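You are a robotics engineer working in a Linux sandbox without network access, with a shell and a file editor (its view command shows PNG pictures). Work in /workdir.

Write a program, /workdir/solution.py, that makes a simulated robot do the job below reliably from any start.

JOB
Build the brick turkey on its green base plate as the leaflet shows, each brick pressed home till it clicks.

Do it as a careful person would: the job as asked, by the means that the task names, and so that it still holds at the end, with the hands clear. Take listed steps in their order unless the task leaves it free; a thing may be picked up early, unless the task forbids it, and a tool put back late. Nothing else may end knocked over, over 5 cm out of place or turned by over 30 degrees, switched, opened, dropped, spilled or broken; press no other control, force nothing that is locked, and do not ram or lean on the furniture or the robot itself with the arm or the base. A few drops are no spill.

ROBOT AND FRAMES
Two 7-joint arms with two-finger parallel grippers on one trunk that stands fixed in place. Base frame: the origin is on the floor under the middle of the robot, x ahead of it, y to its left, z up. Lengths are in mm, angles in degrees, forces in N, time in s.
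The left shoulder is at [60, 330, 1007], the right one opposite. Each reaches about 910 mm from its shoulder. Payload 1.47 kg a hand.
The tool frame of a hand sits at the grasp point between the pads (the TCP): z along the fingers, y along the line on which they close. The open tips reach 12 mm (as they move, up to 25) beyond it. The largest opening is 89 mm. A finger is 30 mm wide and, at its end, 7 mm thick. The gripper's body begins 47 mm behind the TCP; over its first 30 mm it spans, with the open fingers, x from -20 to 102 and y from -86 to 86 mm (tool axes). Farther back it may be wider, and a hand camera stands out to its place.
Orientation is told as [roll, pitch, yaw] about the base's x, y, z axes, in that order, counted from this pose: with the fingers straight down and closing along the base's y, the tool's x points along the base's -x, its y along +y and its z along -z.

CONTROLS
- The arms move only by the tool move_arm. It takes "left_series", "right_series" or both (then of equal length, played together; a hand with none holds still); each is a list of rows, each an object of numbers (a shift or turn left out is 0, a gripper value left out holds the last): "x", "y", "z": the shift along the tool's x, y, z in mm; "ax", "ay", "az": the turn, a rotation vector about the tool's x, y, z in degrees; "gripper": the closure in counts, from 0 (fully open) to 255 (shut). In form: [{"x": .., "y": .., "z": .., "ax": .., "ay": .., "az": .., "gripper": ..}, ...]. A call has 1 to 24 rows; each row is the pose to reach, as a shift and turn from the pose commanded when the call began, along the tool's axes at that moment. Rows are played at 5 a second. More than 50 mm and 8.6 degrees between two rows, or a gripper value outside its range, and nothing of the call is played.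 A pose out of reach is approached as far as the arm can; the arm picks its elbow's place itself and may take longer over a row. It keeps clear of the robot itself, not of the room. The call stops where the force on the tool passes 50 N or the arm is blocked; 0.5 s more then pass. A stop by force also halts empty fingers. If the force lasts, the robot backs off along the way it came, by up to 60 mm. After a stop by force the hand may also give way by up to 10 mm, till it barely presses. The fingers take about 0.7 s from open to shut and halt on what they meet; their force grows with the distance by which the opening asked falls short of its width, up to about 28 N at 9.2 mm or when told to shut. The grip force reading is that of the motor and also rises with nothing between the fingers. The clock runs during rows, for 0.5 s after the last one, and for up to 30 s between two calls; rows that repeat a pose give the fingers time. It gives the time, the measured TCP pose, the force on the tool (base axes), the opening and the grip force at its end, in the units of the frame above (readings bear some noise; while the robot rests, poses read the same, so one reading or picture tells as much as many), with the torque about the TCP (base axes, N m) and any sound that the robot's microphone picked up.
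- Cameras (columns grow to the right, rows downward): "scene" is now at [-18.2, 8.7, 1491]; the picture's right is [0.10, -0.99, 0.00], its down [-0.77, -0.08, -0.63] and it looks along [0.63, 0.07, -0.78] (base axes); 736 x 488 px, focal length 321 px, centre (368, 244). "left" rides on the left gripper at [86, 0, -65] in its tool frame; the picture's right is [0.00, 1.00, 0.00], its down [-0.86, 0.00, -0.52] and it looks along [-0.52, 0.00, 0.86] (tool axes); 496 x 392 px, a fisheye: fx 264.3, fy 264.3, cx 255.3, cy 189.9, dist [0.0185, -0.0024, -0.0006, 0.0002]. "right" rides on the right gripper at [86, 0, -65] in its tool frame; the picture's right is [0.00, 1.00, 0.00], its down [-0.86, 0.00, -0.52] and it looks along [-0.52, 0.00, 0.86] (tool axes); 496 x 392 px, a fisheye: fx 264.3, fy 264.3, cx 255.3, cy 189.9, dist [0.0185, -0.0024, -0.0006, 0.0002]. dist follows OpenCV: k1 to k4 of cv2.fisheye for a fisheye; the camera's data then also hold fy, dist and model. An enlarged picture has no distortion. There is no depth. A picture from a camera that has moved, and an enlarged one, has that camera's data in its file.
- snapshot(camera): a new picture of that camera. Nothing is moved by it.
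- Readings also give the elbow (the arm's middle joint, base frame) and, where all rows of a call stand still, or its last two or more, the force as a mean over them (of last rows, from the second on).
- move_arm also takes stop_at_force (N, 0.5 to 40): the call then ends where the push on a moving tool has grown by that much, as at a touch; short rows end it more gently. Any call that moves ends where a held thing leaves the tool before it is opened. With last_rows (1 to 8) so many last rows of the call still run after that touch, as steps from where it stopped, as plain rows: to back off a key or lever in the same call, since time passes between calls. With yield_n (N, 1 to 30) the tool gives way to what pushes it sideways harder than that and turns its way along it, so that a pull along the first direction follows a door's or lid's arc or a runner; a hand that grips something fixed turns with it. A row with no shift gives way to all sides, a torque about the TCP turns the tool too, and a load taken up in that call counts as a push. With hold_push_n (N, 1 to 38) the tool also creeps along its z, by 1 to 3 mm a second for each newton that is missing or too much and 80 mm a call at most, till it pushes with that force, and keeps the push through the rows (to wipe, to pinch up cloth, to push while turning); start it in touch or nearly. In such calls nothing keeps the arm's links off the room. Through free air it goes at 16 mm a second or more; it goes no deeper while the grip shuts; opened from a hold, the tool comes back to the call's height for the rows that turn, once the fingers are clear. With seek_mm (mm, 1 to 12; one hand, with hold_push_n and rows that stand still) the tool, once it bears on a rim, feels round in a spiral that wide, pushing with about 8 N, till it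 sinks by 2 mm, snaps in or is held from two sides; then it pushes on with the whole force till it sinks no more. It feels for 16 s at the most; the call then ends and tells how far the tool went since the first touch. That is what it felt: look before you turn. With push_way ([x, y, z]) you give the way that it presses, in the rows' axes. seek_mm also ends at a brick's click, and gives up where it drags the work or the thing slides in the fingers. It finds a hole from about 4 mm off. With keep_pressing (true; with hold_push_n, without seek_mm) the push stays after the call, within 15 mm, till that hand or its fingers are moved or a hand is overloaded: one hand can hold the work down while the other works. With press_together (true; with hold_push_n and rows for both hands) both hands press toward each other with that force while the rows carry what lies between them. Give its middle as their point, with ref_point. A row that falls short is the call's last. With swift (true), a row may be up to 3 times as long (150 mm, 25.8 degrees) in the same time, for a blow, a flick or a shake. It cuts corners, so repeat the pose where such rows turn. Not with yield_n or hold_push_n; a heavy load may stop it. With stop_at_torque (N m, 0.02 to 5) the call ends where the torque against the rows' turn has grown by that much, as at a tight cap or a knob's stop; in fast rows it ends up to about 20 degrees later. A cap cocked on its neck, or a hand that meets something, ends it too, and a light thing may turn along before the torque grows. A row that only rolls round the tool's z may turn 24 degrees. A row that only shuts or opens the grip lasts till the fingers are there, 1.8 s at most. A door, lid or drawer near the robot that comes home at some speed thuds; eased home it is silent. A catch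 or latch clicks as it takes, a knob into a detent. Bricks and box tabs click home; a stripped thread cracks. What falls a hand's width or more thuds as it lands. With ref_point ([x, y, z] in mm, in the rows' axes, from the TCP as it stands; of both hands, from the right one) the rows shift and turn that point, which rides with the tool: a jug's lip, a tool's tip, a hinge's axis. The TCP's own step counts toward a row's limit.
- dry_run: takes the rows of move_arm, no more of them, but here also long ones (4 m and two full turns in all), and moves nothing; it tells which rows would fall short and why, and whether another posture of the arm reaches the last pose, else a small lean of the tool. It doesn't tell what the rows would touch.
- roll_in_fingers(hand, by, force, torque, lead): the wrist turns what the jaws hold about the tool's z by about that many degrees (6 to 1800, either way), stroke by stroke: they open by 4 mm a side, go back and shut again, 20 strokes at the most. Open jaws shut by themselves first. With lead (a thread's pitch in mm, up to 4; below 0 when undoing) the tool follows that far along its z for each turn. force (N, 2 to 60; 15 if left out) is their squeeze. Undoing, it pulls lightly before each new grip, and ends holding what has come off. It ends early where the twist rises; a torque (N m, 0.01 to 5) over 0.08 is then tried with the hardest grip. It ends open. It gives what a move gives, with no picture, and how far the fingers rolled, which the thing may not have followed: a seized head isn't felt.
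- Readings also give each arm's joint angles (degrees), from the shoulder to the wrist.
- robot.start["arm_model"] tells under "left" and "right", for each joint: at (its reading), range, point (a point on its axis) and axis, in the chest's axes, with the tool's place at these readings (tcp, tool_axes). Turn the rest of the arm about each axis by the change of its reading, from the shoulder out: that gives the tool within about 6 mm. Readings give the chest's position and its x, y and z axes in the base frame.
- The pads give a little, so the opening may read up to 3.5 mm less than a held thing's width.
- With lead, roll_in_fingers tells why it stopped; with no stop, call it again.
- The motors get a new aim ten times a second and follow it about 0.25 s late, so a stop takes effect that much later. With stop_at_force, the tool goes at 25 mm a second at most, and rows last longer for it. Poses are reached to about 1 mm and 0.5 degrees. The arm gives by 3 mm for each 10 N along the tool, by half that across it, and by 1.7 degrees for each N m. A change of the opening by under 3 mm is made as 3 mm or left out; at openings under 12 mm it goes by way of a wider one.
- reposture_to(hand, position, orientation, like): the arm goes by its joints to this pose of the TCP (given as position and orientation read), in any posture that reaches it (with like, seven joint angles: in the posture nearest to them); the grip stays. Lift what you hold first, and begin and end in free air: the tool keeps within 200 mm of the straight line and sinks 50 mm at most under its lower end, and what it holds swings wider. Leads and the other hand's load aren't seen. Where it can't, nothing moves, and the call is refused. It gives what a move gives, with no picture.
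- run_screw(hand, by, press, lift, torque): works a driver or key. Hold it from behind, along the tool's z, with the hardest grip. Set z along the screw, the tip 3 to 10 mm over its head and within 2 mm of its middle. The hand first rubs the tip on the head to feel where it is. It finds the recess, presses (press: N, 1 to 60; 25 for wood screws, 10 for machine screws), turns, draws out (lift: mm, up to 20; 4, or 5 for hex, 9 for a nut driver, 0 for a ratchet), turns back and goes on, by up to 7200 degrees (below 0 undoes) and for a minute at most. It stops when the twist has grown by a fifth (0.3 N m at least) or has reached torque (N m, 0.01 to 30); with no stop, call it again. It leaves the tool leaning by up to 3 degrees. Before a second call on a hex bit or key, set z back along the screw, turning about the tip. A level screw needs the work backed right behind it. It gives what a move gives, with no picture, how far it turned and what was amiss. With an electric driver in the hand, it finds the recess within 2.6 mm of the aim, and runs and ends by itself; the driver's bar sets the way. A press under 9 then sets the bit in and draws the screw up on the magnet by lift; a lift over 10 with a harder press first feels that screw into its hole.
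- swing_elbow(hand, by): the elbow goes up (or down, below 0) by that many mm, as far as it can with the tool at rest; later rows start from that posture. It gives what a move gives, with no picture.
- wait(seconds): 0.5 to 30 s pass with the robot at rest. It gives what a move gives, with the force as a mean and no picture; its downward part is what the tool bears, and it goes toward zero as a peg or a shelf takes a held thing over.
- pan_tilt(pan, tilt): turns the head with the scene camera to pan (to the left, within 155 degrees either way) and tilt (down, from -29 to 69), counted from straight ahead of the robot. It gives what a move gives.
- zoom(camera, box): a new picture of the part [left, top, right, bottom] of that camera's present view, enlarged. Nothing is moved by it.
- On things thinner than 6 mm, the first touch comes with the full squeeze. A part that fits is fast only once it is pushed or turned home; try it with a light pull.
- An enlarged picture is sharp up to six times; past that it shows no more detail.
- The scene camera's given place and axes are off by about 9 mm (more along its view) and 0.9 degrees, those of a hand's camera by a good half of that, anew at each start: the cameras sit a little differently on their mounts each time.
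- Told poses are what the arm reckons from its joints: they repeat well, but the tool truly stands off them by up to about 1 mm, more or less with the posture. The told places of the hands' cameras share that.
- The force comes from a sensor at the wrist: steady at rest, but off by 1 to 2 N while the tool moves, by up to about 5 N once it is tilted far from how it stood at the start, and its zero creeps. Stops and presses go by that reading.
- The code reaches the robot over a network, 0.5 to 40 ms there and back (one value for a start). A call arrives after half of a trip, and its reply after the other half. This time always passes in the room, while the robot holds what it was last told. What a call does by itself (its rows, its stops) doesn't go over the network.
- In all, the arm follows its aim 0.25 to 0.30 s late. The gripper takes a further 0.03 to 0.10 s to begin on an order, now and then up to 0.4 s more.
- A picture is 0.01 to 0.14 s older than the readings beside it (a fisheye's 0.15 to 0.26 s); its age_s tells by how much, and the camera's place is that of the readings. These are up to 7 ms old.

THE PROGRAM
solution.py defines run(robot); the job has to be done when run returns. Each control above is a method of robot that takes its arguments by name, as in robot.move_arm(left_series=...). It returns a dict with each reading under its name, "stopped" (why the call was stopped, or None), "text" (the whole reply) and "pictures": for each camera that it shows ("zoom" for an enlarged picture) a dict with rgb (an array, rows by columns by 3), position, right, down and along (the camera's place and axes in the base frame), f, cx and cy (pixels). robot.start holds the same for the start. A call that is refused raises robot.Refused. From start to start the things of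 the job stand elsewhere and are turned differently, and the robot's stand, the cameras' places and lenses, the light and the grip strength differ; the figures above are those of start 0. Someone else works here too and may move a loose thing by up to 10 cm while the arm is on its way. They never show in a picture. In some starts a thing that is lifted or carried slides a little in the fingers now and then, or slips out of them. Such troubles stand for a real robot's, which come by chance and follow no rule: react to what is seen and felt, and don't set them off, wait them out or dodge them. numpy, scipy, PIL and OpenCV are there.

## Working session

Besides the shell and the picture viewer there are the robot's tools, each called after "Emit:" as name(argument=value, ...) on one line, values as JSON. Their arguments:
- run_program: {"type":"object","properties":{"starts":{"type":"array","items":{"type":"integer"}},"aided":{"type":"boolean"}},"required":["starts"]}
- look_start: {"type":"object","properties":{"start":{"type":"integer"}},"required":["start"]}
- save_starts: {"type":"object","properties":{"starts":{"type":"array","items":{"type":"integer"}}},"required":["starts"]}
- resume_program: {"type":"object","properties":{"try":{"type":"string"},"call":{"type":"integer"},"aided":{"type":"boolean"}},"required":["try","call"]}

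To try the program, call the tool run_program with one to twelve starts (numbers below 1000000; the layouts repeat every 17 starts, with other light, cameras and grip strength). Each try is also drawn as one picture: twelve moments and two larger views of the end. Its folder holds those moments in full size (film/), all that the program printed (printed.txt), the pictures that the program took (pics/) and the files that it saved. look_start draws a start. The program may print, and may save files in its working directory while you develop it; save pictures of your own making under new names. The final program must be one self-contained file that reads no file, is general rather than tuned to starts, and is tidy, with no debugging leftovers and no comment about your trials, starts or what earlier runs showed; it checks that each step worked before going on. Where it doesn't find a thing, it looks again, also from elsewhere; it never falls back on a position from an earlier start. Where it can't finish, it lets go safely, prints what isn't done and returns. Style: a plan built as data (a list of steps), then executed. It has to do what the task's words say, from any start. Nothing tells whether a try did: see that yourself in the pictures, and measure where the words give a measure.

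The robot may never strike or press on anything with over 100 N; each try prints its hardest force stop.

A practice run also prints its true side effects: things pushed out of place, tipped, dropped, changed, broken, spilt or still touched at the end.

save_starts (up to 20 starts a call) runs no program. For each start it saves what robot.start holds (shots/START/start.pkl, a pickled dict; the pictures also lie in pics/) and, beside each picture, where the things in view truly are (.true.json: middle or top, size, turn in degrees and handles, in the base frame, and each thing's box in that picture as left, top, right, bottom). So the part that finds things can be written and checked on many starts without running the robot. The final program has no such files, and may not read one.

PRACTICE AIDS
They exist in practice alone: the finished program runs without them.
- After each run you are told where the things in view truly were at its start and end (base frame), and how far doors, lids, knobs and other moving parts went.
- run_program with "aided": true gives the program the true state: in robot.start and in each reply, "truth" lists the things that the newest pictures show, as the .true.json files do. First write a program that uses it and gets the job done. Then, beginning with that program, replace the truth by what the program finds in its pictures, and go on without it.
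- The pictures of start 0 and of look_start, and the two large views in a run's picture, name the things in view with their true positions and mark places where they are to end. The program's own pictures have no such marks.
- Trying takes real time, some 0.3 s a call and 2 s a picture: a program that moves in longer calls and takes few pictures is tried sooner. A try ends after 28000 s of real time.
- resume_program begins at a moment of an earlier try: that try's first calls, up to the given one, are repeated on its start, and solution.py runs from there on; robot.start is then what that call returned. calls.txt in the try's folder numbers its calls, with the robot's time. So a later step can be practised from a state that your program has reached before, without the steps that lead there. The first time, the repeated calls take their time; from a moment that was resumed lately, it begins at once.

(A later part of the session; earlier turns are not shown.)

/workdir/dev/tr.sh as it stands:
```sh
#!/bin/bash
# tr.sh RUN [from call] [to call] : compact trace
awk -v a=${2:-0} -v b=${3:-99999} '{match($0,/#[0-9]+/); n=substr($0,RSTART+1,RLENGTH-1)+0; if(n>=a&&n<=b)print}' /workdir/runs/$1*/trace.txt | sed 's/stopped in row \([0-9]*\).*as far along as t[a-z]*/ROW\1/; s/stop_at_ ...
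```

Emit:
run_program(starts=[109,110,111,112,113,114,115,116,117,118,119,120])

```text
start 109: the program ran to its end; ended at 524 s after 334 calls; force stops 0; side effects: none; picture: runs/038_start109/film.png
truly, at the start (base frame, mm): green base plate middle [564.0, -7.0, 753.0], turned -154.0 degrees; orange two-by-four building plate middle [509.0, 227.0, 753.0], turned 89.0 degrees; brown two-by-four brick middle [464.0, -157.0, 760.0], turned 160.0 degrees; brown two-by-four brick middle [554.0, -401.0, 760.0], turned -87.0 degrees; red two-by-three brick middle [629.0, -231.0, 760.0], turned 66.0 degrees; red two-by-three brick middle [661.0, 207.0, 760.0], turned 94.0 degrees; brown two-by-four brick middle [636.0, -154.0, 760.0], turned 64.0 degrees; orange two-by-four brick middle [483.0, -407.0, 760.0], turned -149.0 degrees; orange two-by-four brick middle [574.0, 212.0, 760.0], turned 88.0 degrees; yellow two-by-four brick middle [698.0, 370.0, 760.0], turned -110.0 degrees; yellow two-by-two sloped brick middle [442.0, 363.0, 756.0], turned 83.0 degrees; yellow two-by-two sloped brick middle [724.0, 175.0, 760.0], turned 160.0 degrees; red two-by-two brick middle [601.0, 420.0, 752.0], turned -6.0 degrees; yellow two-by-three building plate middle [707.0, 276.0, 753.0], turned 117.0 degrees; brown two-by-two brick middle [641.0, 106.0, 760.0], turned 90.0 degrees; black round brick middle [573.0, 126.0, 760.0], turned -92.0 degrees
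truly, at the end (base frame, mm): green base plate middle [558.0, -2.0, 753.0], turned -156.0 degrees; orange two-by-four building plate middle [571.0, -32.0, 760.0], turned 24.0 degrees; brown two-by-four brick middle [558.0, -2.0, 766.0], turned -156.0 degrees; brown two-by-four brick middle [545.0, 27.0, 766.0], turned 24.0 degrees; red two-by-three brick middle [523.0, 17.0, 785.0], turned 24.0 degrees; red two-by-three brick middle [567.0, 37.0, 785.0], turned 24.0 degrees; brown two-by-four brick middle [558.0, -2.0, 785.0], turned 24.0 degrees; orange two-by-four brick middle [516.0, 14.0, 804.0], turned -156.0 degrees; orange two-by-four brick middle [575.0, 40.0, 805.0], turned 24.0 degrees; yellow two-by-four brick middle [545.0, 27.0, 824.0], turned -156.0 degrees; yellow two-by-two sloped brick middle [501.0, 7.0, 824.0], turned -156.0 degrees; yellow two-by-two sloped brick middle [589.0, 46.0, 824.0], turned 24.0 degrees; red two-by-two brick middle [558.0, -2.0, 805.0], turned 24.0 degrees; yellow two-by-three building plate middle [562.0, -10.0, 817.0], turned 114.0 degrees; brown two-by-two brick middle [559.0, -3.0, 830.0], turned 24.0 degrees; black round brick middle [559.0, -3.0, 849.0], turned 114.0 degrees
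[144 #97] step 3 (brown 2x4 brick): the brown 2x4 brick isn't where it was
The turkey is built.

start 110: the program ran to its end; ended at 511 s after 338 calls; force stops 0; side effects: none; picture: runs/038_start110/film.png
truly, at the start (base frame, mm): green base plate middle [667.0, 95.0, 753.0], turned -95.0 degrees; orange two-by-four building plate middle [469.0, 407.0, 753.0], turned 154.0 degrees; brown two-by-four brick middle [496.0, 133.0, 760.0], turned -71.0 degrees; brown two-by-four brick middle [626.0, -251.0, 760.0], turned 85.0 degrees; red two-by-three brick middle [690.0, -178.0, 760.0], turned -50.0 degrees; red two-by-three brick middle [722.0, 285.0, 760.0], turned 62.0 degrees; brown two-by-four brick middle [611.0, -69.0, 760.0], turned -97.0 degrees; orange two-by-four brick middle [539.0, -139.0, 760.0], turned -64.0 degrees; orange two-by-four brick middle [561.0, 363.0, 760.0], turned 56.0 degrees; yellow two-by-four brick middle [705.0, 421.0, 760.0], turned 172.0 degrees; yellow two-by-two sloped brick middle [441.0, 218.0, 757.0], turned 144.0 degrees; yellow two-by-two sloped brick middle [659.0, 316.0, 760.0], turned -75.0 degrees; red two-by-two brick middle [700.0, 473.0, 760.0], turned -11.0 degrees; yellow two-by-three building plate middle [570.0, 490.0, 750.0], turned 93.0 degrees; brown two-by-two brick middle [641.0, 206.0, 760.0], turned 90.0 degrees; black round brick middle [540.0, -59.0, 760.0], turned -123.0 degrees
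truly, at the end (base frame, mm): green base plate middle [566.0, 55.0, 753.0], turned -95.0 degrees; orange two-by-four building plate middle [598.0, 52.0, 760.0], turned 85.0 degrees; brown two-by-four brick middle [534.0, 58.0, 766.0], turned -95.0 degrees; brown two-by-four brick middle [566.0, 55.0, 785.0], turned 85.0 degrees; red two-by-three brick middle [536.0, 82.0, 785.0], turned -95.0 degrees; red two-by-three brick middle [532.0, 35.0, 785.0], turned 85.0 degrees; brown two-by-four brick middle [566.0, 55.0, 766.0], turned -95.0 degrees; orange two-by-four brick middle [531.0, 27.0, 805.0], turned -95.0 degrees; orange two-by-four brick middle [537.0, 90.0, 805.0], turned 85.0 degrees; yellow two-by-four brick middle [534.0, 58.0, 824.0], turned 85.0 degrees; yellow two-by-two sloped brick middle [538.0, 106.0, 824.0], turned 85.0 degrees; yellow two-by-two sloped brick middle [530.0, 11.0, 824.0], turned -95.0 degrees; red two-by-two brick middle [566.0, 55.0, 805.0], turned -5.0 degrees; yellow two-by-three building plate middle [574.0, 55.0, 817.0], turned -5.0 degrees; brown two-by-two brick middle [566.0, 55.0, 830.0], turned 85.0 degrees; black round brick middle [566.0, 55.0, 849.0], turned -5.0 degrees
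The turkey is built.

start 111: the program ran to its end; ended at 551 s after 352 calls; force stops 0; side effects: none; picture: runs/038_start111/film.png
truly, at the start (base frame, mm): green base plate middle [601.0, 4.0, 753.0], turned -126.0 degrees; orange two-by-four building plate middle [681.0, 279.0, 753.0], turned -156.0 degrees; brown two-by-four brick middle [407.0, -117.0, 760.0], turned 83.0 degrees; brown two-by-four brick middle [543.0, -341.0, 760.0], turned 76.0 degrees; red two-by-three brick middle [657.0, -157.0, 760.0], turned 118.0 degrees; red two-by-three brick middle [457.0, 273.0, 760.0], turned 66.0 degrees; brown two-by-four brick middle [585.0, -124.0, 760.0], turned 168.0 degrees; orange two-by-four brick middle [427.0, -305.0, 760.0], turned -44.0 degrees; orange two-by-four brick middle [588.0, 317.0, 760.0], turned 88.0 degrees; yellow two-by-four brick middle [493.0, 395.0, 760.0], turned -131.0 degrees; yellow two-by-two sloped brick middle [395.0, 403.0, 757.0], turned 7.0 degrees; yellow two-by-two sloped brick middle [609.0, 226.0, 760.0], turned -147.0 degrees; red two-by-two brick middle [625.0, 478.0, 752.0], turned 69.0 degrees; yellow two-by-three building plate middle [458.0, 483.0, 745.0], turned -41.0 degrees; brown two-by-two brick middle [617.0, 169.0, 760.0], turned -104.0 degrees; black round brick middle [560.0, 140.0, 760.0], turned -87.0 degrees
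truly, at the end (base frame, mm): green base plate middle [600.0, 7.0, 753.0], turned -125.0 degrees; orange two-by-four building plate middle [626.0, -11.0, 760.0], turned -125.0 degrees; brown two-by-four brick middle [600.0, 7.0, 766.0], turned 55.0 degrees; brown two-by-four brick middle [600.0, 7.0, 785.0], turned 55.0 degrees; red two-by-three brick middle [587.0, 45.0, 785.0], turned 55.0 degrees; red two-by-three brick middle [560.0, 6.0, 785.0], turned 55.0 degrees; brown two-by-four brick middle [574.0, 26.0, 766.0], turned -125.0 degrees; orange two-by-four brick middle [555.0, -1.0, 805.0], turned 55.0 degrees; orange two-by-four brick middle [592.0, 52.0, 805.0], turned 55.0 degrees; yellow two-by-four brick middle [574.0, 25.0, 824.0], turned -125.0 degrees; yellow two-by-two sloped brick middle [546.0, -14.0, 824.0], turned -125.0 degrees; yellow two-by-two sloped brick middle [601.0, 65.0, 824.0], turned 55.0 degrees; red two-by-two brick middle [600.0, 7.0, 805.0], turned 145.0 degrees; yellow two-by-three building plate middle [607.0, 3.0, 817.0], turned -35.0 degrees; brown two-by-two brick middle [600.0, 7.0, 830.0], turned -125.0 degrees; black round brick middle [600.0, 7.0, 849.0], turned -125.0 degrees
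The turkey is built.

start 112: the program ran to its end; ended at 520 s after 339 calls; force stops 0; side effects: none; picture: runs/038_start112/film.png
truly, at the start (base frame, mm): green base plate middle [555.0, -25.0, 753.0], turned 90.0 degrees; orange two-by-four building plate middle [459.0, 227.0, 753.0], turned 89.0 degrees; brown two-by-four brick middle [427.0, -194.0, 760.0], turned 117.0 degrees; brown two-by-four brick middle [503.0, -499.0, 752.0], turned 151.0 degrees; red two-by-three brick middle [481.0, -275.0, 760.0], turned -61.0 degrees; red two-by-three brick middle [620.0, 267.0, 760.0], turned 120.0 degrees; brown two-by-four brick middle [556.0, -137.0, 760.0], turned 121.0 degrees; orange two-by-four brick middle [617.0, -273.0, 760.0], turned 139.0 degrees; orange two-by-four brick middle [550.0, 193.0, 760.0], turned 161.0 degrees; yellow two-by-four brick middle [683.0, 311.0, 760.0], turned -100.0 degrees; yellow two-by-two sloped brick middle [396.0, 203.0, 757.0], turned -111.0 degrees; yellow two-by-two sloped brick middle [625.0, 197.0, 760.0], turned 176.0 degrees; red two-by-two brick middle [622.0, 341.0, 760.0], turned -167.0 degrees; yellow two-by-three building plate middle [643.0, 431.0, 745.0], turned 23.0 degrees; brown two-by-two brick middle [610.0, 93.0, 760.0], turned -88.0 degrees; black round brick middle [499.0, 83.0, 760.0], turned 115.0 degrees
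truly, at the end (base frame, mm): green base plate middle [549.0, -24.0, 753.0], turned 90.0 degrees; orange two-by-four building plate middle [581.0, -24.0, 760.0], turned 90.0 degrees; brown two-by-four brick middle [549.0, -24.0, 766.0], turned -90.0 degrees; brown two-by-four brick middle [549.0, -24.0, 785.0], turned 90.0 degrees; red two-by-three brick middle [517.0, 0.0, 785.0], turned -90.0 degrees; red two-by-three brick middle [517.0, -48.0, 785.0], turned 90.0 degrees; brown two-by-four brick middle [517.0, -24.0, 766.0], turned 90.0 degrees; orange two-by-four brick middle [517.0, -56.0, 805.0], turned 90.0 degrees; orange two-by-four brick middle [517.0, 8.0, 804.0], turned -90.0 degrees; yellow two-by-four brick middle [517.0, -24.0, 824.0], turned -90.0 degrees; yellow two-by-two sloped brick middle [518.0, -72.0, 824.0], turned -90.0 degrees; yellow two-by-two sloped brick middle [517.0, 24.0, 824.0], turned 90.0 degrees; red two-by-two brick middle [549.0, -24.0, 804.0], turned -180.0 degrees; yellow two-by-three building plate middle [557.0, -24.0, 817.0], turned 0.0 degrees; brown two-by-two brick middle [550.0, -24.0, 830.0], turned -90.0 degrees; black round brick middle [550.0, -24.0, 849.0], turned 0.0 degrees
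The turkey is built.

start 113: the program ran to its end; ended at 572 s after 367 calls; force stops 0; side effects: none; picture: runs/038_start113/film.png
truly, at the start (base frame, mm): green base plate middle [624.0, 136.0, 753.0], turned 133.0 degrees; orange two-by-four building plate middle [696.0, 391.0, 753.0], turned -78.0 degrees; brown two-by-four brick middle [490.0, 219.0, 760.0], turned 72.0 degrees; brown two-by-four brick middle [622.0, -260.0, 760.0], turned 18.0 degrees; red two-by-three brick middle [666.0, -167.0, 760.0], turned 25.0 degrees; red two-by-three brick middle [705.0, 315.0, 760.0], turned -41.0 degrees; brown two-by-four brick middle [580.0, -4.0, 760.0], turned -30.0 degrees; orange two-by-four brick middle [472.0, -160.0, 760.0], turned -75.0 degrees; orange two-by-four brick middle [545.0, 365.0, 760.0], turned 84.0 degrees; yellow two-by-four brick middle [530.0, 539.0, 758.0], turned -111.0 degrees; yellow two-by-two sloped brick middle [447.0, 43.0, 757.0], turned 74.0 degrees; yellow two-by-two sloped brick middle [641.0, 324.0, 760.0], turned 92.0 degrees; red two-by-two brick middle [700.0, 475.0, 760.0], turned 107.0 degrees; yellow two-by-three building plate middle [665.0, 603.0, 745.0], turned -53.0 degrees; brown two-by-two brick middle [641.0, 256.0, 760.0], turned 90.0 degrees; black round brick middle [586.0, 282.0, 760.0], turned -158.0 degrees
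truly, at the end (base frame, mm): green base plate middle [546.0, 82.0, 753.0], turned 132.0 degrees; orange two-by-four building plate middle [570.0, 104.0, 760.0], turned -48.0 degrees; brown two-by-four brick middle [546.0, 82.0, 766.0], turned 132.0 degrees; brown two-by-four brick middle [546.0, 82.0, 785.0], turned -48.0 degrees; red two-by-three brick middle [506.0, 79.0, 785.0], turned 132.0 degrees; red two-by-three brick middle [538.0, 43.0, 785.0], turned -48.0 degrees; brown two-by-four brick middle [522.0, 61.0, 766.0], turned -48.0 degrees; orange two-by-four brick middle [544.0, 37.0, 805.0], turned -48.0 degrees; orange two-by-four brick middle [501.0, 85.0, 804.0], turned 132.0 degrees; yellow two-by-four brick middle [522.0, 61.0, 824.0], turned 132.0 degrees; yellow two-by-two sloped brick middle [490.0, 97.0, 824.0], turned 132.0 degrees; yellow two-by-two sloped brick middle [555.0, 25.0, 824.0], turned -48.0 degrees; red two-by-two brick middle [546.0, 82.0, 804.0], turned 132.0 degrees; yellow two-by-three building plate middle [552.0, 88.0, 817.0], turned -138.0 degrees; brown two-by-two brick middle [546.0, 82.0, 830.0], turned 42.0 degrees; black round brick middle [546.0, 82.0, 849.0], turned -48.0 degrees
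[521 #335] step 11 (black round brick): the black round brick isn't seen between the fingers
The turkey is built.

start 114: the program ran to its end; ended at 631 s after 390 calls; force stops 0; side effects: none; picture: runs/038_start114/film.png
truly, at the start (base frame, mm): green base plate middle [687.0, -89.0, 753.0], turned -134.0 degrees; orange two-by-four building plate middle [559.0, 177.0, 753.0], turned 89.0 degrees; brown two-by-four brick middle [493.0, -242.0, 757.0], turned -72.0 degrees; brown two-by-four brick middle [684.0, -422.0, 760.0], turned 72.0 degrees; red two-by-three brick middle [681.0, -304.0, 760.0], turned -119.0 degrees; red two-by-three brick middle [697.0, 110.0, 760.0], turned -15.0 degrees; brown two-by-four brick middle [664.0, -221.0, 760.0], turned 10.0 degrees; orange two-by-four brick middle [512.0, -334.0, 760.0], turned 39.0 degrees; orange two-by-four brick middle [624.0, 162.0, 760.0], turned 88.0 degrees; yellow two-by-four brick middle [568.0, 396.0, 752.0], turned 10.0 degrees; yellow two-by-two sloped brick middle [531.0, -10.0, 760.0], turned 88.0 degrees; yellow two-by-two sloped brick middle [777.0, 151.0, 760.0], turned 120.0 degrees; red two-by-two brick middle [790.0, 297.0, 760.0], turned 138.0 degrees; yellow two-by-three building plate middle [555.0, 273.0, 753.0], turned -91.0 degrees; brown two-by-two brick middle [725.0, 56.0, 760.0], turned -71.0 degrees; black round brick middle [623.0, 76.0, 760.0], turned -92.0 degrees
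truly, at the end (base frame, mm): green base plate middle [579.0, -24.0, 753.0], turned -132.0 degrees; orange two-by-four building plate middle [603.0, -46.0, 760.0], turned 48.0 degrees; brown two-by-four brick middle [579.0, -24.0, 785.0], turned -132.0 degrees; brown two-by-four brick middle [579.0, -24.0, 766.0], turned 48.0 degrees; red two-by-three brick middle [539.0, -21.0, 785.0], turned -132.0 degrees; red two-by-three brick middle [571.0, 15.0, 785.0], turned 48.0 degrees; brown two-by-four brick middle [555.0, -3.0, 766.0], turned 48.0 degrees; orange two-by-four brick middle [577.0, 21.0, 804.0], turned 48.0 degrees; orange two-by-four brick middle [534.0, -27.0, 805.0], turned 48.0 degrees; yellow two-by-four brick middle [556.0, -3.0, 824.0], turned 48.0 degrees; yellow two-by-two sloped brick middle [523.0, -39.0, 824.0], turned -132.0 degrees; yellow two-by-two sloped brick middle [587.0, 33.0, 824.0], turned 48.0 degrees; red two-by-two brick middle [579.0, -24.0, 805.0], turned 138.0 degrees; yellow two-by-three building plate middle [585.0, -30.0, 817.0], turned -42.0 degrees; brown two-by-two brick middle [580.0, -25.0, 830.0], turned -42.0 degrees; black round brick middle [580.0, -25.0, 849.0], turned 138.0 degrees
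[383 #242] step 7 (yellow sloped brick): the yellow sloped brick isn't where it was
The turkey is built.

start 115: the program ran to its end; ended at 635 s after 407 calls; force stops 0; side effects: none; picture: runs/038_start115/film.png
truly, at the start (base frame, mm): green base plate middle [659.0, -85.0, 753.0], turned 61.0 degrees; orange two-by-four building plate middle [740.0, 133.0, 753.0], turned -171.0 degrees; brown two-by-four brick middle [526.0, -91.0, 760.0], turned -4.0 degrees; brown two-by-four brick middle [582.0, -438.0, 760.0], turned 84.0 degrees; red two-by-three brick middle [498.0, -323.0, 760.0], turned 111.0 degrees; red two-by-three brick middle [680.0, 213.0, 760.0], turned 119.0 degrees; brown two-by-four brick middle [534.0, -199.0, 760.0], turned -15.0 degrees; orange two-by-four brick middle [668.0, -278.0, 760.0], turned -33.0 degrees; orange two-by-four brick middle [647.0, 130.0, 760.0], turned 144.0 degrees; yellow two-by-four brick middle [722.0, 298.0, 760.0], turned -82.0 degrees; yellow two-by-two sloped brick middle [516.0, 27.0, 760.0], turned 153.0 degrees; yellow two-by-two sloped brick middle [466.0, 160.0, 760.0], turned 45.0 degrees; red two-by-two brick middle [577.0, 238.0, 760.0], turned -36.0 degrees; yellow two-by-three building plate middle [516.0, 350.0, 750.0], turned 52.0 degrees; brown two-by-two brick middle [641.0, 56.0, 760.0], turned 90.0 degrees; black round brick middle [573.0, 76.0, 760.0], turned -92.0 degrees
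truly, at the end (base frame, mm): green base plate middle [563.0, -53.0, 753.0], turned 57.0 degrees; orange two-by-four building plate middle [590.0, -71.0, 760.0], turned -123.0 degrees; brown two-by-four brick middle [536.0, -36.0, 766.0], turned 57.0 degrees; brown two-by-four brick middle [563.0, -53.0, 785.0], turned 57.0 degrees; red two-by-three brick middle [523.0, -56.0, 785.0], turned 57.0 degrees; red two-by-three brick middle [549.0, -16.0, 785.0], turned 57.0 degrees; brown two-by-four brick middle [563.0, -53.0, 766.0], turned -123.0 degrees; orange two-by-four brick middle [519.0, -63.0, 805.0], turned 57.0 degrees; orange two-by-four brick middle [553.0, -9.0, 804.0], turned 57.0 degrees; yellow two-by-four brick middle [536.0, -36.0, 824.0], turned -123.0 degrees; yellow two-by-two sloped brick middle [562.0, 5.0, 824.0], turned 57.0 degrees; yellow two-by-two sloped brick middle [510.0, -76.0, 824.0], turned -123.0 degrees; red two-by-two brick middle [563.0, -53.0, 805.0], turned -33.0 degrees; yellow two-by-three building plate middle [570.0, -58.0, 817.0], turned -33.0 degrees; brown two-by-two brick middle [563.0, -53.0, 830.0], turned 57.0 degrees; black round brick middle [563.0, -53.0, 849.0], turned 147.0 degrees
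The turkey is built.

start 116: the program ran to its end; ended at 555 s after 377 calls; force stops 0; side effects: none; picture: runs/038_start116/film.png
truly, at the start (base frame, mm): green base plate middle [585.0, 81.0, 753.0], turned -98.0 degrees; orange two-by-four building plate middle [560.0, 339.0, 753.0], turned 77.0 degrees; brown two-by-four brick middle [432.0, 18.0, 760.0], turned -57.0 degrees; brown two-by-four brick middle [464.0, -337.0, 757.0], turned 175.0 degrees; red two-by-three brick middle [592.0, -131.0, 760.0], turned 54.0 degrees; red two-by-three brick middle [661.0, 371.0, 760.0], turned -170.0 degrees; brown two-by-four brick middle [545.0, -46.0, 760.0], turned -81.0 degrees; orange two-by-four brick middle [459.0, -196.0, 760.0], turned 99.0 degrees; orange two-by-four brick middle [507.0, 311.0, 760.0], turned 88.0 degrees; yellow two-by-four brick middle [568.0, 544.0, 752.0], turned -50.0 degrees; yellow two-by-two sloped brick middle [480.0, 242.0, 760.0], turned -174.0 degrees; yellow two-by-two sloped brick middle [582.0, 263.0, 760.0], turned 86.0 degrees; red two-by-two brick middle [425.0, 537.0, 752.0], turned 170.0 degrees; yellow two-by-three building plate middle [492.0, 442.0, 753.0], turned 27.0 degrees; brown two-by-two brick middle [574.0, 204.0, 760.0], turned 90.0 degrees; black round brick middle [506.0, 193.0, 760.0], turned 179.0 degrees
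truly, at the end (base frame, mm): green base plate middle [549.0, 83.0, 753.0], turned -96.0 degrees; orange two-by-four building plate middle [581.0, 80.0, 760.0], turned 84.0 degrees; brown two-by-four brick middle [517.0, 87.0, 766.0], turned -96.0 degrees; brown two-by-four brick middle [549.0, 83.0, 785.0], turned 84.0 degrees; red two-by-three brick middle [515.0, 63.0, 785.0], turned 84.0 degrees; red two-by-three brick middle [520.0, 111.0, 785.0], turned -96.0 degrees; brown two-by-four brick middle [549.0, 83.0, 766.0], turned -96.0 degrees; orange two-by-four brick middle [514.0, 55.0, 804.0], turned 84.0 degrees; orange two-by-four brick middle [521.0, 119.0, 804.0], turned 84.0 degrees; yellow two-by-four brick middle [517.0, 87.0, 824.0], turned -96.0 degrees; yellow two-by-two sloped brick middle [523.0, 135.0, 824.0], turned 84.0 degrees; yellow two-by-two sloped brick middle [512.0, 39.0, 824.0], turned -96.0 degrees; red two-by-two brick middle [549.0, 83.0, 804.0], turned 174.0 degrees; yellow two-by-three building plate middle [557.0, 82.0, 817.0], turned -6.0 degrees; brown two-by-two brick middle [549.0, 83.0, 830.0], turned 84.0 degrees; black round brick middle [549.0, 83.0, 849.0], turned 84.0 degrees
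The turkey is built.

start 117: the program ran to its end; ended at 763 s after 467 calls; force stops 0; side effects: none; picture: runs/038_start117/film.png
truly, at the start (base frame, mm): green base plate middle [729.0, 89.0, 753.0], turned -20.0 degrees; orange two-by-four building plate middle [607.0, 299.0, 753.0], turned -15.0 degrees; brown two-by-four brick middle [589.0, 8.0, 760.0], turned 151.0 degrees; brown two-by-four brick middle [660.0, -266.0, 760.0], turned -175.0 degrees; red two-by-three brick middle [665.0, -198.0, 760.0], turned 89.0 degrees; red two-by-three brick middle [688.0, 298.0, 760.0], turned 77.0 degrees; brown two-by-four brick middle [701.0, -45.0, 760.0], turned -106.0 degrees; orange two-by-four brick middle [579.0, -180.0, 760.0], turned -84.0 degrees; orange two-by-four brick middle [809.0, 336.0, 760.0], turned 41.0 degrees; yellow two-by-four brick middle [644.0, 411.0, 760.0], turned 159.0 degrees; yellow two-by-two sloped brick middle [562.0, 73.0, 760.0], turned -158.0 degrees; yellow two-by-two sloped brick middle [568.0, 468.0, 760.0], turned -109.0 degrees; red two-by-two brick middle [765.0, 490.0, 756.0], turned -174.0 degrees; yellow two-by-three building plate middle [795.0, 430.0, 753.0], turned 146.0 degrees; brown two-by-two brick middle [741.0, 206.0, 760.0], turned 90.0 degrees; black round brick middle [673.0, 226.0, 760.0], turned -92.0 degrees
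truly, at the end (base frame, mm): green base plate middle [614.0, 11.0, 753.0], turned -10.0 degrees; orange two-by-four building plate middle [619.0, 43.0, 760.0], turned -10.0 degrees; brown two-by-four brick middle [614.0, 11.0, 766.0], turned 170.0 degrees; brown two-by-four brick middle [614.0, 11.0, 785.0], turned 170.0 degrees; red two-by-three brick middle [585.0, -16.0, 785.0], turned -10.0 degrees; red two-by-three brick middle [632.0, -25.0, 785.0], turned -10.0 degrees; brown two-by-four brick middle [608.0, -20.0, 766.0], turned 170.0 degrees; orange two-by-four brick middle [640.0, -26.0, 804.0], turned 170.0 degrees; orange two-by-four brick middle [577.0, -15.0, 804.0], turned -10.0 degrees; yellow two-by-four brick middle [608.0, -20.0, 824.0], turned 170.0 degrees; yellow two-by-two sloped brick middle [561.0, -12.0, 824.0], turned 170.0 degrees; yellow two-by-two sloped brick middle [656.0, -29.0, 824.0], turned -10.0 degrees; red two-by-two brick middle [614.0, 11.0, 805.0], turned -100.0 degrees; yellow two-by-three building plate middle [615.0, 19.0, 817.0], turned 80.0 degrees; brown two-by-two brick middle [614.0, 11.0, 830.0], turned 80.0 degrees; black round brick middle [614.0, 11.0, 849.0], turned -100.0 degrees
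[501 #311] step 7 (yellow sloped brick): stopped in row 10 (right hand): the held thing left the tool; the commanded pose is now the measured one
The turkey is built.

start 118: the program ran to its end; ended at 589 s after 378 calls; force stops 0; side effects: none; picture: runs/038_start118/film.png
truly, at the start (base frame, mm): green base plate middle [636.0, 110.0, 753.0], turned -24.0 degrees; orange two-by-four building plate middle [502.0, 387.0, 753.0], turned 156.0 degrees; brown two-by-four brick middle [509.0, -42.0, 760.0], turned -93.0 degrees; brown two-by-four brick middle [665.0, -196.0, 760.0], turned -110.0 degrees; red two-by-three brick middle [648.0, -90.0, 760.0], turned 135.0 degrees; red two-by-three brick middle [666.0, 385.0, 760.0], turned 9.0 degrees; brown two-by-four brick middle [576.0, -11.0, 760.0], turned 32.0 degrees; orange two-by-four brick middle [498.0, -282.0, 760.0], turned 42.0 degrees; orange two-by-four brick middle [743.0, 313.0, 760.0], turned -32.0 degrees; yellow two-by-four brick middle [519.0, 586.0, 752.0], turned 159.0 degrees; yellow two-by-two sloped brick middle [490.0, 65.0, 760.0], turned -145.0 degrees; yellow two-by-two sloped brick middle [648.0, 308.0, 760.0], turned 91.0 degrees; red two-by-two brick middle [643.0, 588.0, 752.0], turned -106.0 degrees; yellow two-by-three building plate middle [489.0, 481.0, 753.0], turned 103.0 degrees; brown two-by-two brick middle [647.0, 239.0, 760.0], turned 89.0 degrees; black round brick middle [579.0, 261.0, 760.0], turned -93.0 degrees
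truly, at the end (base frame, mm): green base plate middle [576.0, 54.0, 753.0], turned -19.0 degrees; orange two-by-four building plate middle [587.0, 84.0, 760.0], turned 161.0 degrees; brown two-by-four brick middle [576.0, 54.0, 766.0], turned -19.0 degrees; brown two-by-four brick middle [576.0, 54.0, 785.0], turned -19.0 degrees; red two-by-three brick middle [543.0, 32.0, 785.0], turned 161.0 degrees; red two-by-three brick middle [588.0, 16.0, 785.0], turned -19.0 degrees; brown two-by-four brick middle [565.0, 24.0, 766.0], turned -19.0 degrees; orange two-by-four brick middle [596.0, 13.0, 805.0], turned -19.0 degrees; orange two-by-four brick middle [535.0, 34.0, 804.0], turned -19.0 degrees; yellow two-by-four brick middle [565.0, 24.0, 824.0], turned 161.0 degrees; yellow two-by-two sloped brick middle [520.0, 40.0, 824.0], turned 161.0 degrees; yellow two-by-two sloped brick middle [611.0, 8.0, 824.0], turned -19.0 degrees; red two-by-two brick middle [576.0, 54.0, 805.0], turned -109.0 degrees; yellow two-by-three building plate middle [579.0, 62.0, 817.0], turned 71.0 degrees; brown two-by-two brick middle [576.0, 54.0, 830.0], turned 71.0 degrees; black round brick middle [576.0, 54.0, 849.0], turned -109.0 degrees
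[69 #42] step 2 (orange 2x4 plate): the brown 2x4 brick isn't where it was
The turkey is built.

start 119: the program ran to its end; ended at 626 s after 383 calls; force stops 0; side effects: none; picture: runs/038_start119/film.png
truly, at the start (base frame, mm): green base plate middle [669.0, 33.0, 753.0], turned -61.0 degrees; orange two-by-four building plate middle [463.0, 248.0, 753.0], turned 171.0 degrees; brown two-by-four brick middle [479.0, 48.0, 760.0], turned -170.0 degrees; brown two-by-four brick middle [654.0, -365.0, 760.0], turned 112.0 degrees; red two-by-three brick middle [670.0, -214.0, 760.0], turned 42.0 degrees; red two-by-three brick middle [702.0, 209.0, 760.0], turned -106.0 degrees; brown two-by-four brick middle [547.0, -69.0, 760.0], turned -49.0 degrees; orange two-by-four brick middle [495.0, -211.0, 760.0], turned -11.0 degrees; orange two-by-four brick middle [583.0, 275.0, 760.0], turned 108.0 degrees; yellow two-by-four brick middle [480.0, 435.0, 758.0], turned -30.0 degrees; yellow two-by-two sloped brick middle [458.0, -26.0, 760.0], turned 26.0 degrees; yellow two-by-two sloped brick middle [743.0, 275.0, 760.0], turned -7.0 degrees; red two-by-two brick middle [589.0, 468.0, 752.0], turned -26.0 degrees; yellow two-by-three building plate middle [720.0, 438.0, 751.0], turned -59.0 degrees; brown two-by-two brick middle [623.0, 172.0, 760.0], turned -18.0 degrees; black round brick middle [573.0, 176.0, 760.0], turned -92.0 degrees
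truly, at the end (base frame, mm): green base plate middle [588.0, 19.0, 753.0], turned -62.0 degrees; orange two-by-four building plate middle [616.0, 34.0, 760.0], turned 118.0 degrees; brown two-by-four brick middle [588.0, 19.0, 785.0], turned 118.0 degrees; brown two-by-four brick middle [559.0, 4.0, 766.0], turned 118.0 degrees; red two-by-three brick middle [571.0, -17.0, 785.0], turned 118.0 degrees; red two-by-three brick middle [548.0, 25.0, 785.0], turned -62.0 degrees; brown two-by-four brick middle [588.0, 19.0, 766.0], turned -62.0 degrees; orange two-by-four brick middle [574.0, -24.0, 805.0], turned -62.0 degrees; orange two-by-four brick middle [544.0, 32.0, 804.0], turned 118.0 degrees; yellow two-by-four brick middle [559.0, 4.0, 824.0], turned -62.0 degrees; yellow two-by-two sloped brick middle [537.0, 46.0, 824.0], turned 118.0 degrees; yellow two-by-two sloped brick middle [582.0, -38.0, 824.0], turned -62.0 degrees; red two-by-two brick middle [588.0, 19.0, 805.0], turned -62.0 degrees; yellow two-by-three building plate middle [595.0, 23.0, 817.0], turned 28.0 degrees; brown two-by-two brick middle [588.0, 19.0, 830.0], turned 28.0 degrees; black round brick middle [588.0, 19.0, 849.0], turned -62.0 degrees
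[295 #174] step 5 (brown 2x4 brick): stopped in row 7 (right hand): the held thing left the tool; the commanded pose is now the measured one
The turkey is built.

start 120: the program ran to its end; ended at 598 s after 385 calls; force stops 1, the hardest at 50 N; side effects: none; picture: runs/038_start120/film.png
truly, at the start (base frame, mm): green base plate middle [721.0, 75.0, 753.0], turned 104.0 degrees; orange two-by-four building plate middle [559.0, 377.0, 753.0], turned 89.0 degrees; brown two-by-four brick middle [498.0, 129.0, 759.0], turned 137.0 degrees; brown two-by-four brick middle [615.0, -291.0, 757.0], turned 117.0 degrees; red two-by-three brick middle [577.0, -131.0, 760.0], turned 106.0 degrees; red two-by-three brick middle [710.0, 404.0, 760.0], turned -168.0 degrees; brown two-by-four brick middle [625.0, -25.0, 760.0], turned 93.0 degrees; orange two-by-four brick middle [707.0, -108.0, 760.0], turned 145.0 degrees; orange two-by-four brick middle [624.0, 362.0, 760.0], turned 88.0 degrees; yellow two-by-four brick middle [748.0, 488.0, 760.0], turned -3.0 degrees; yellow two-by-two sloped brick middle [494.0, 245.0, 756.0], turned -1.0 degrees; yellow two-by-two sloped brick middle [783.0, 308.0, 760.0], turned -118.0 degrees; red two-by-two brick middle [692.0, 575.0, 752.0], turned -82.0 degrees; yellow two-by-three building plate middle [539.0, 513.0, 753.0], turned -136.0 degrees; brown two-by-two brick middle [691.0, 256.0, 760.0], turned 90.0 degrees; black round brick middle [641.0, 264.0, 760.0], turned 42.0 degrees
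truly, at the end (base frame, mm): green base plate middle [599.0, 12.0, 753.0], turned 92.0 degrees; orange two-by-four building plate middle [631.0, 13.0, 760.0], turned 92.0 degrees; brown two-by-four brick middle [599.0, 12.0, 766.0], turned 92.0 degrees; brown two-by-four brick middle [599.0, 12.0, 785.0], turned 92.0 degrees; red two-by-three brick middle [568.0, -13.0, 785.0], turned 92.0 degrees; red two-by-three brick middle [566.0, 35.0, 785.0], turned 92.0 degrees; brown two-by-four brick middle [567.0, 11.0, 766.0], turned 92.0 degrees; orange two-by-four brick middle [568.0, -21.0, 805.0], turned 92.0 degrees; orange two-by-four brick middle [566.0, 43.0, 805.0], turned 92.0 degrees; yellow two-by-four brick middle [567.0, 11.0, 824.0], turned -87.0 degrees; yellow two-by-two sloped brick middle [569.0, -37.0, 824.0], turned -88.0 degrees; yellow two-by-two sloped brick middle [565.0, 58.0, 824.0], turned 92.0 degrees; red two-by-two brick middle [599.0, 12.0, 805.0], turned -88.0 degrees; yellow two-by-three building plate middle [607.0, 12.0, 817.0], turned -178.0 degrees; brown two-by-two brick middle [599.0, 12.0, 830.0], turned 92.0 degrees; black round brick middle [599.0, 12.0, 849.0], turned 2.0 degrees
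[468 #300] step 8 (red 2x2 brick): stopped in row 16 (left hand): the held thing left the tool; the commanded pose is now the measured one
The turkey is built.
```

```bash
cd /workdir; for r in runs/038_*; do echo "== $r"; grep -E "SETBACK|SHORT|FIRM|home False|pop|DRAGGED|passed 50|force on|thud|crack" $r/trace.txt | cut -c1-210 | head -8; done
```

```text
== runs/038_start109
[39 #26]    move l 19 {'stop_at_force': 3} [568.4, 4.2, 782.7] [0.1, 0.3, -122.6] F [0.0, 0.1, 0.6] w 0.0 19.6 stopped in row 11 (left hand): the force on the tool changed by as much as was asked; the commanded
[144 #97] SETBACK in pick the brown 2x4 brick isn't where it was
[213 #138]   SHORT [-2.3   0.3  -4.2  -0.   -0.81 -0.1 ] clock: 213.3 left_position: [259.3, 499.4, 1000.3] left_orientation: [0.1, -0.1, 120.0] left_ft_force: [0.1, 0.1, 0.0] left_moment: [-0.03, 0.01, 0.01] l
== runs/038_start110
[39 #25]    move l 19 {'stop_at_force': 3} [661.7, 103.6, 783.0] [-0.1, 0.1, -110.8] F [-0.1, 0.0, 0.6] w 0.0 22.9 stopped in row 11 (left hand): the force on the tool changed by as much as was asked; the comma
[73 #44]   SHORT [ 0.1   0.   -5.9  -0.07 -0.19  0.  ] clock: 73.2 left_position: [581.5, 48.5, 837.2] left_orientation: [-0.7, 0.0, 68.7] left_ft_force: [-0.3, 0.1, 0.6] left_moment: [-0.02, -0.03, 0.01] left_
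[74 #46]   DRAGGED ['left', 'right'] [573.3  53.2 748. ] yaw 83.4 tilt [0. 0.]
== runs/038_start111
[40 #26]    move l 19 {'stop_at_force': 3} [601.1, 13.5, 782.9] [-0.2, 0.0, -120.0] F [-0.3, 0.1, 0.6] w 0.0 22.2 stopped in row 14 (left hand): the force on the tool changed by as much as was asked; the comman
== runs/038_start112
[38 #25]    move r 19 {'stop_at_force': 3} [548.5, -16.7, 782.7] [0.0, 0.1, 122.6] F [0.2, -0.2, 0.3] w 0.0 22.5 stopped in row 12 (right hand): the force on the tool changed by as much as was asked; the comman
== runs/038_start113
[41 #26]    move l 19 {'stop_at_force': 3} [611.8, 136.9, 782.9] [0.0, -0.1, -109.4] F [0.1, 0.0, 0.3] w 0.0 18.5 stopped in row 12 (left hand): the force on the tool changed by as much as was asked; the comman
[93 #54]   SHORT [-0.7  0.5 -6.  -0.  -0.   0. ] clock: 92.6 left_position: [557.4, 78.2, 836.7] left_orientation: [-0.4, 0.0, 80.6] left_ft_force: [0.3, -0.2, -0.2] left_moment: [0.02, 0.06, -0.01] left_width:
[94 #56]   DRAGGED ['left', 'right'] [547.8  77.5 748.2] yaw 132.6 tilt [0.1 0. ]
[521 #335] SETBACK in measure_held the black round brick isn't seen between the fingers
== runs/038_start114
[39 #25]    move r 19 {'stop_at_force': 3} [687.4, -76.6, 782.6] [-0.1, 0.0, 112.0] F [0.0, -0.1, 0.8] w 0.0 22.6 stopped in row 15 (right hand): the force on the tool changed by as much as was asked; the comma
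[98 #56]   SHORT [-0.3  -1.   -6.7   0.08  0.21  0.  ] clock: 97.5 left_position: [259.9, 499.8, 1000.1] left_orientation: [-0.1, -0.2, 119.8] left_ft_force: [0.0, -0.2, 0.0] left_moment: [0.03, 0.0, 0.01] left
[99 #58]   DRAGGED ['left', 'right'] [581.5 -28.1 747.9] yaw 48.7 tilt [-0.  0.]
[383 #242] SETBACK in pick the yellow sloped brick isn't where it was
== runs/038_start115
[44 #26]    move r 19 {'stop_at_force': 3} [657.2, -73.6, 782.5] [-0.1, 0.2, 113.3] F [-0.5, 0.0, 0.7] w 0.0 19.3 stopped in row 11 (right hand): the force on the tool changed by as much as was asked; the comma
[95 #54]   SHORT [ 0.2   0.2  -6.1  -0.09 -0.03  0.2 ] clock: 94.8 left_position: [259.7, 500.0, 1000.0] left_orientation: [0.1, -0.1, 119.8] left_ft_force: [-0.1, 0.2, -0.1] left_moment: [-0.03, -0.01, 0.0] le
[96 #56]   DRAGGED ['left', 'right'] [564.2 -54.7 747.6] yaw 56.9 tilt [-0.  0.]
== runs/038_start116
[40 #25]    move l 19 {'stop_at_force': 3} [579.5, 90.1, 782.8] [0.3, 0.2, -114.8] F [0.1, 0.2, 0.7] w 0.0 22.7 stopped in row 10 (left hand): the force on the tool changed by as much as was asked; the commande
[69 #42]   SHORT [-0.2  -0.1  -5.8   0.05 -0.13 -0.  ] clock: 69.4 left_position: [561.8, 75.2, 837.2] left_orientation: [-0.5, -0.1, 64.6] left_ft_force: [-0.1, 0.5, 0.2] left_moment: [-0.07, -0.03, 0.0] left_
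[70 #44]   DRAGGED ['left', 'right'] [553.2  79.4 748. ] yaw 85.4 tilt [ 0.1 -0. ]
[500 #339]   home False 13 14
== runs/038_start117
[42 #26]    move l 19 {'stop_at_force': 3} [720.2, 83.3, 783.1] [0.0, 0.1, -110.7] F [-0.2, -0.6, 0.6] w 0.0 18.5 stopped in row 12 (left hand): the force on the tool changed by as much as was asked; the comman
[135 #76]   SHORT [ 0.3   0.   -6.6   0.06 -0.13  0.1 ] clock: 134.6 left_position: [636.1, 2.5, 836.2] left_orientation: [-0.8, -0.1, 70.3] left_ft_force: [-0.3, -0.4, -0.1] left_moment: [0.06, -0.05, 0.01] le
[136 #78]   DRAGGED ['left', 'right'] [619.3   5.6 748. ] yaw 167.5 tilt [0. 0.]
[501 #311]    move r 20  [629.7, -98.7, 882.4] [0.0, 0.2, -129.6] F [0.5, -0.1, -1.0] w 0.0 11.9 stopped in row 10 (right hand): the held thing left the tool; the commanded pose is now the measured one {'heard'
[501 #311] SETBACK in attach stopped in row 10 (right hand): the held thing left the tool; the commanded pose is now the measured one
== runs/038_start118
[39 #25]    move l 19 {'stop_at_force': 3} [624.0, 105.3, 783.5] [0.1, 0.1, -111.8] F [0.1, -0.2, 0.5] w 0.0 19.8 stopped in row 11 (left hand): the force on the tool changed by as much as was asked; the comman
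[69 #42] SETBACK in pick the brown 2x4 brick isn't where it was
[135 #75]   SHORT [ 0.3   0.1  -6.1  -0.17 -0.15  0.  ] clock: 135.0 left_position: [584.9, 48.1, 837.2] left_orientation: [-0.5, 0.2, 68.9] left_ft_force: [-0.1, -0.3, 0.0] left_moment: [0.05, 0.0, -0.01] left
[136 #77]   DRAGGED ['left', 'right'] [583.3  48.7 748.8] yaw 161.1 tilt [0. 0.]
== runs/038_start119
[40 #25]    move l 19 {'stop_at_force': 3} [658.8, 35.6, 782.7] [0.0, 0.3, -116.3] F [-0.3, 0.1, 0.5] w 0.0 22.6 stopped in row 14 (left hand): the force on the tool changed by as much as was asked; the command
[122 #66]   SHORT [-0.4  -0.3  -7.4  -0.09  0.04 -0.2 ] clock: 122.0 left_position: [603.5, 10.7, 835.2] left_orientation: [-0.6, 0.0, 63.6] left_ft_force: [0.1, 0.3, -0.2] left_moment: [-0.05, 0.01, 0.01] left
[123 #68]   DRAGGED ['left', 'right'] [588.3  17.9 747.7] yaw 118.9 tilt [ 0. -0.]
[295 #174] SETBACK in attach stopped in row 7 (right hand): the held thing left the tool; the commanded pose is now the measured one
== runs/038_start120
[42 #26]    move l 19 {'stop_at_force': 3} [712.3, 81.1, 782.8] [0.1, -0.1, -111.1] F [-0.2, -0.1, 0.8] w 0.0 16.2 stopped in row 16 (left hand): the force on the tool changed by as much as was asked; the comma
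[101 #58]   SHORT [-0.5   0.6  -6.5  -0.08  0.21  0.1 ] clock: 101.2 left_position: [606.7, 6.4, 836.5] left_orientation: [0.2, 0.1, 175.1] left_ft_force: [0.1, -0.1, -0.2] left_moment: [0.01, 0.01, 0.01] left_
[102 #60]   DRAGGED ['left', 'right'] [603.9  10.9 748.1] yaw 93.4 tilt [0.1 0. ]
[139 #84]    move l 20 {'stop_at_force': 28.0} [636.0, 13.1, 789.3] [0.6, -0.4, -86.8] F [-0.3, 0.4, 0.9] w 0.0 16.1 stopped in row 15 (left hand): the force on the tool passed its limit at 50 N (the readings a
[468 #300] SETBACK in attach stopped in row 16 (left hand): the held thing left the tool; the commanded pose is now the measured one
```

```bash
cd /workdir && W=420 dev/tr.sh 038_start120 70 86 | grep -v "loose\|spot"; echo; W=200 dev/tr.sh 038_start113 325 345 | grep -v "loose"
```

```text
[118 #70] in hand [ 0.1 0.4 -27. ] yaw 179.6 tilt [-0.1 -0.2] rel [-1.07 0.34 18.61 -0.23 -0.02 -0.59]
[119 #71] move l 1 [634.9, 13.4, 795.5] [0.2, 0.2, -86.3] F [0.0, 0.0, 0.2] w 31.6 20.0 
[120 #72] move l 2 {'stop': 5.0} [635.3, 13.2, 787.8] [0.3, 0.2, -86.3] F [0.1, -0.2, 0.2] w 31.6 20.0 
[120 #72] settled [-0.07 0.07 6.41 -0.23 -0.03 -0.09]
[122 #73] move l 7 {'stop': 2.5} [635.3, 12.9, 784.7] [0.3, 0.2, -86.3] F [-0.2, 0.1, 0.5] w 31.6 19.4 stopped in row 5 ( 
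[122 #73] TOUCH [-0.37 0.09 3.31 -0.23 -0.03 -0.09]
[125 #74] move l 20 {'stop': 28.0} [635.1, 13.0, 783.7] [0.3, 0.1, -86.4] F [0.2, 0.0, 0.6] w 31.6 19.7 stopped in row 16 
[125 #74] PRESSED step 2 (orange 2x4 plate) grip click False [-0.31 0.28 2.31 -0.23 0.07 -0.19]
[126 #75] move l 1 [635.3, 12.2, 783.2] [0.3, 0.1, -86.4] F [0.0, 0.2, 0.2] w 38.8 0.0 
[128 #76] move l 1 [635.0, 11.7, 821.1] [0.3, 0.1, -86.4] F [0.0, -0.1, 0.2] w 38.8 0.0 
[128 #76] drive_home
[130 #77] move l 1 [636.2, 12.7, 816.8] [-0.1, 0.0, -86.4] F [0.1, -0.3, 0.0] w 45.0 0.0 
[131 #79] measured [-0.15 0. 2.62 -0.07 0.03 -0.04]
[132 #80] move l 1 [636.2, 13.6, 818.1] [-0.1, 0.0, -86.9] F [-0.2, -0.1, 0.1] w 45.0 0.0 
[133 #81] move l 1 [636.1, 13.6, 817.9] [-0.1, 0.0, -86.9] F [-0.1, -0.2, 0.1] w 0.0 16.2 
[134 #82] move l 1 [635.9, 13.2, 797.7] [-0.1, 0.0, -86.9] F [0.2, 0.0, -0.1] w 0.0 16.9 
[136 #83] move l 10 {'stop': 3} [635.7, 13.2, 792.1] [-0.1, 0.0, -86.9] F [0.0, 0.2, 0.7] w 0.0 16.4 stopped in row 5 ( 
[139 #84] move l 20 {'stop': 28.0} [636.0, 13.1, 789.3] [0.6, -0.4, -86.8] F [-0.3, 0.4, 0.9] w 0.0 16.1 stopped in row 15 (left hand): the force on the tool passed its limit at 50 N (the readings are from after the stop); the commanded pose is now the measured one {'heard': 'click'}
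[139 #84] PRESSED step 2 (orange 2x4 plate) tips click True 
[140 #85] move l 1 [637.3, 12.6, 817.8] [0.7, -0.4, -86.9] F [0.2, -0.1, 0.5] w 0.0 16.6 
[140 #85] home True 1 1
[140 #85] do step 3 (brown 2x4 brick)
[140 #85] pick
[140 #85] way left brown 2x4 brick [500.1 130.1 746.9] yaw 137.9 tilt [ -0.1 -12.1] cost 88 opening 75.4
[142 #86] move l 10 [494.5, 130.2, 816.2] [9.5, 7.9, -131.5] F [0.2, 0.0, 0.0] w 75.6 0.1 

[508 #325] move l 1 [548.7, 85.2, 846.9] [0.0, -0.1, -138.8] F [0.3, -0.2, 0.3] w 39.5 0.0 
[509 #326] move l 1 [548.6, 86.0, 886.5] [0.1, -0.1, -138.8] F [0.2, -0.1, -0.4] w 39.5 0.1 
[509 #326] drive_home
[509 #326] home True 14 14
[509 #326] do step 11 (black round brick)
[509 #326] pick
[509 #326] way left black round brick [584.4 282.3 748.3] yaw 112.3 tilt [ 0.2 -0.4] cost 82 opening 43.4
[512 #327] move l 10 [584.6, 282.7, 825.9] [0.0, 0.4, -157.3] F [0.2, -0.5, 0.3] w 43.7 0.0 
[513 #329] spot black round brick 1 ('0.79 0.88', [0.7, -0.1, -0.3, 0.6, 0.6, -0.3], '[585. 282.3 748. ] yaw 112.0 tilt [0.8 0.2]')
[514 #330] move l 1 [585.2, 282.7, 805.5] [-0.1, -0.1, -157.9] F [0.3, -0.4, 0.4] w 43.7 0.1 
[516 #331] move l 6 {'stop': 5} [584.9, 282.6, 779.8] [-0.1, -0.1, -157.8] F [0.0, -0.3, 0.3] w 43.7 0.1 
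[517 #332] move l 1 [584.8, 282.6, 779.8] [-0.1, -0.1, -157.8] F [-0.1, -0.2, 0.3] w 31.6 23.0 
[517 #332] held [ -0.2 0.7 -31.7] yaw -89.9 tilt [0.1 0.1] [11.4, 26.6, -6.5, 114.9, 4.5, 38.9, 24.2]
[517 #332] attach step 11 (black round brick)
[520 #333] move l 11 [545.3, 81.6, 887.6] [-0.1, -0.1, -137.8] F [0.3, -0.6, 0.1] w 31.6 22.8 
[521 #335] spot black round brick 1 ('0.61 0.62', [-0.6, 0.2, 0.4, -0.3, -0.4, 0.1], '[545.3 81.4 856.3] yaw 132.4 tilt [-0.3 -0.4]')
[521 #335] SETBACK in measure_held the black round brick isn't seen between the fingers
[521 #335] empty
[522 #336] move l 1 [545.1, 81.5, 889.8] [-0.1, -0.1, -137.8] F [0.0, -0.3, 0.1] w 31.6 22.7 
[522 #336] set_down
[524 #337] move l 9 [589.0, 221.7, 800.0] [-0.1, 0.0, -101.7] F [0.0, -0.5, -0.2] w 31.6 23.1 
[526 #338] move l 9 {'stop': 3} [589.4, 222.2, 780.0] [-0.2, 0.0, -101.7] F [0.3, -0.1, 0.2] w 31.6 22.8 stopped in row 9 ( 
[528 #339] move l 1 [589.4, 222.2, 780.0] [-0.2, 0.0, -101.7] F [0.4, -0.2, 0.0] w 41.2 0.1 
[529 #340] move l 2 [589.1, 222.6, 824.9] [-0.1, 0.0, -101.7] F [0.0, -0.4, 0.0] w 41.2 0.0 
[529 #340] survey
[533 #341] move l 20 [279.5, 499.1, 990.0] [0.0, 0.0, 127.8] F [0.5, 0.2, -0.3] w 41.2 0.1 
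[534 #342] move l 1 [259.4, 499.8, 999.5] [-0.2, -0.1, 120.2] F [0.2, -0.3, 0.4] w 41.2 0.0 
[536 #345] spot green base plate 15 ('0.83 0.84', [0.1, 0.8, 0.5, -0.0, -0.0, -0.5], '[545.4 81.7 748.8] yaw 132.1 tilt [-0.1 0. ]')
```

```bash
cd /workdir && for r in runs/02[89]_* runs/03[0-8]_*; do [ -f $r/trace.txt ] && grep -A1 -H "passed its limit" $r/trace.txt | sed 's/runs\///; s/trace.txt//; s/  */ /g; s/the force on the tool//; s/(the readings.*one//' | cut -c1-230; done | head -40; grep -h "PRESSED.*tips" runs/02[89]_*/trace.txt runs/03[0-8]_*/trace.txt | sed 's/.*PRESSED//' | sort | uniq -c | sort -rn | head -20
```

```text
029_start66/:[166 #107] move l 20 {'stop_at_force': 28.0} [631.3, 36.2, 789.5] [0.1, 0.5, 176.8] F [-0.5, 0.6, 1.1] w 0.0 22.0 stopped in row 14 (left hand):  passed its limit at 50 N  {'heard': 'click'}
029_start66/-[166 #107] PRESSED step 2 (orange 2x4 plate) tips click True 
--
029_start66/:[434 #275] move r 20 {'stop_at_force': 28.0} [630.0, 7.6, 822.0] [0.4, 0.2, -93.6] F [-0.2, -0.1, 1.2] w 0.0 22.5 stopped in row 15 (right hand):  passed its limit at 50 N  {'heard': 'click'}
029_start66/-[434 #275] PRESSED step 5 (brown 2x4 brick) tips click True 
029_start68/:[130 #81] move l 20 {'stop_at_force': 28.0} [617.9, 29.7, 789.5] [-0.3, 0.4, 119.3] F [0.0, -0.1, 0.5] w 0.0 22.6 stopped in row 14 (left hand):  passed its limit at 50 N  {'heard': 'click'}
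029_start68/-[130 #81] PRESSED step 2 (orange 2x4 plate) tips click True 
029_start71/:[115 #74] move l 20 {'stop_at_force': 28.0} [621.9, -51.9, 789.6] [-0.7, -0.1, 46.9] F [-0.5, 0.8, 2.0] w 0.0 23.0 stopped in row 15 (left hand):  passed its limit at 50 N  {'heard': 'click'}
029_start71/-[115 #74] PRESSED step 2 (orange 2x4 plate) tips click True 
030_start73/:[110 #71] move l 20 {'stop_at_force': 28.0} [520.0, -72.7, 788.9] [-0.2, -0.4, 8.2] F [-0.4, 0.3, 1.2] w 0.0 22.7 stopped in row 13 (left hand):  passed its limit at 50 N  {'heard': 'click'}
030_start73/-[110 #71] PRESSED step 2 (orange 2x4 plate) tips click True 
038_start120/:[139 #84] move l 20 {'stop_at_force': 28.0} [636.0, 13.1, 789.3] [0.6, -0.4, -86.8] F [-0.3, 0.4, 0.9] w 0.0 16.1 stopped in row 15 (left hand):  passed its limit at 50 N  {'heard': 'click'}
038_start120/-[139 #84] PRESSED step 2 (orange 2x4 plate) tips click True 
     60  step 2 (orange 2x4 plate) tips click True 
     21  step 2 (orange 2x4 plate) tips click False 
     15  step 6 (orange 2x4 brick) tips click False 
     15  step 3 (brown 2x4 brick) tips click True 
     12  step 7 (yellow sloped brick) tips click True 
      8  step 9 (yellow 2x3 plate) tips click True 
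      4  step 8 (red 2x2 brick) tips click False 
      4  step 5 (brown 2x4 brick) tips click True 
      4  step 4 (red 2x3 brick) tips click False 
      2  step 8 (red 2x2 brick) tips click True 
      1  step 6 (orange 2x4 brick) tips click True 
      1  step 3 (brown 2x4 brick) tips click False 
```

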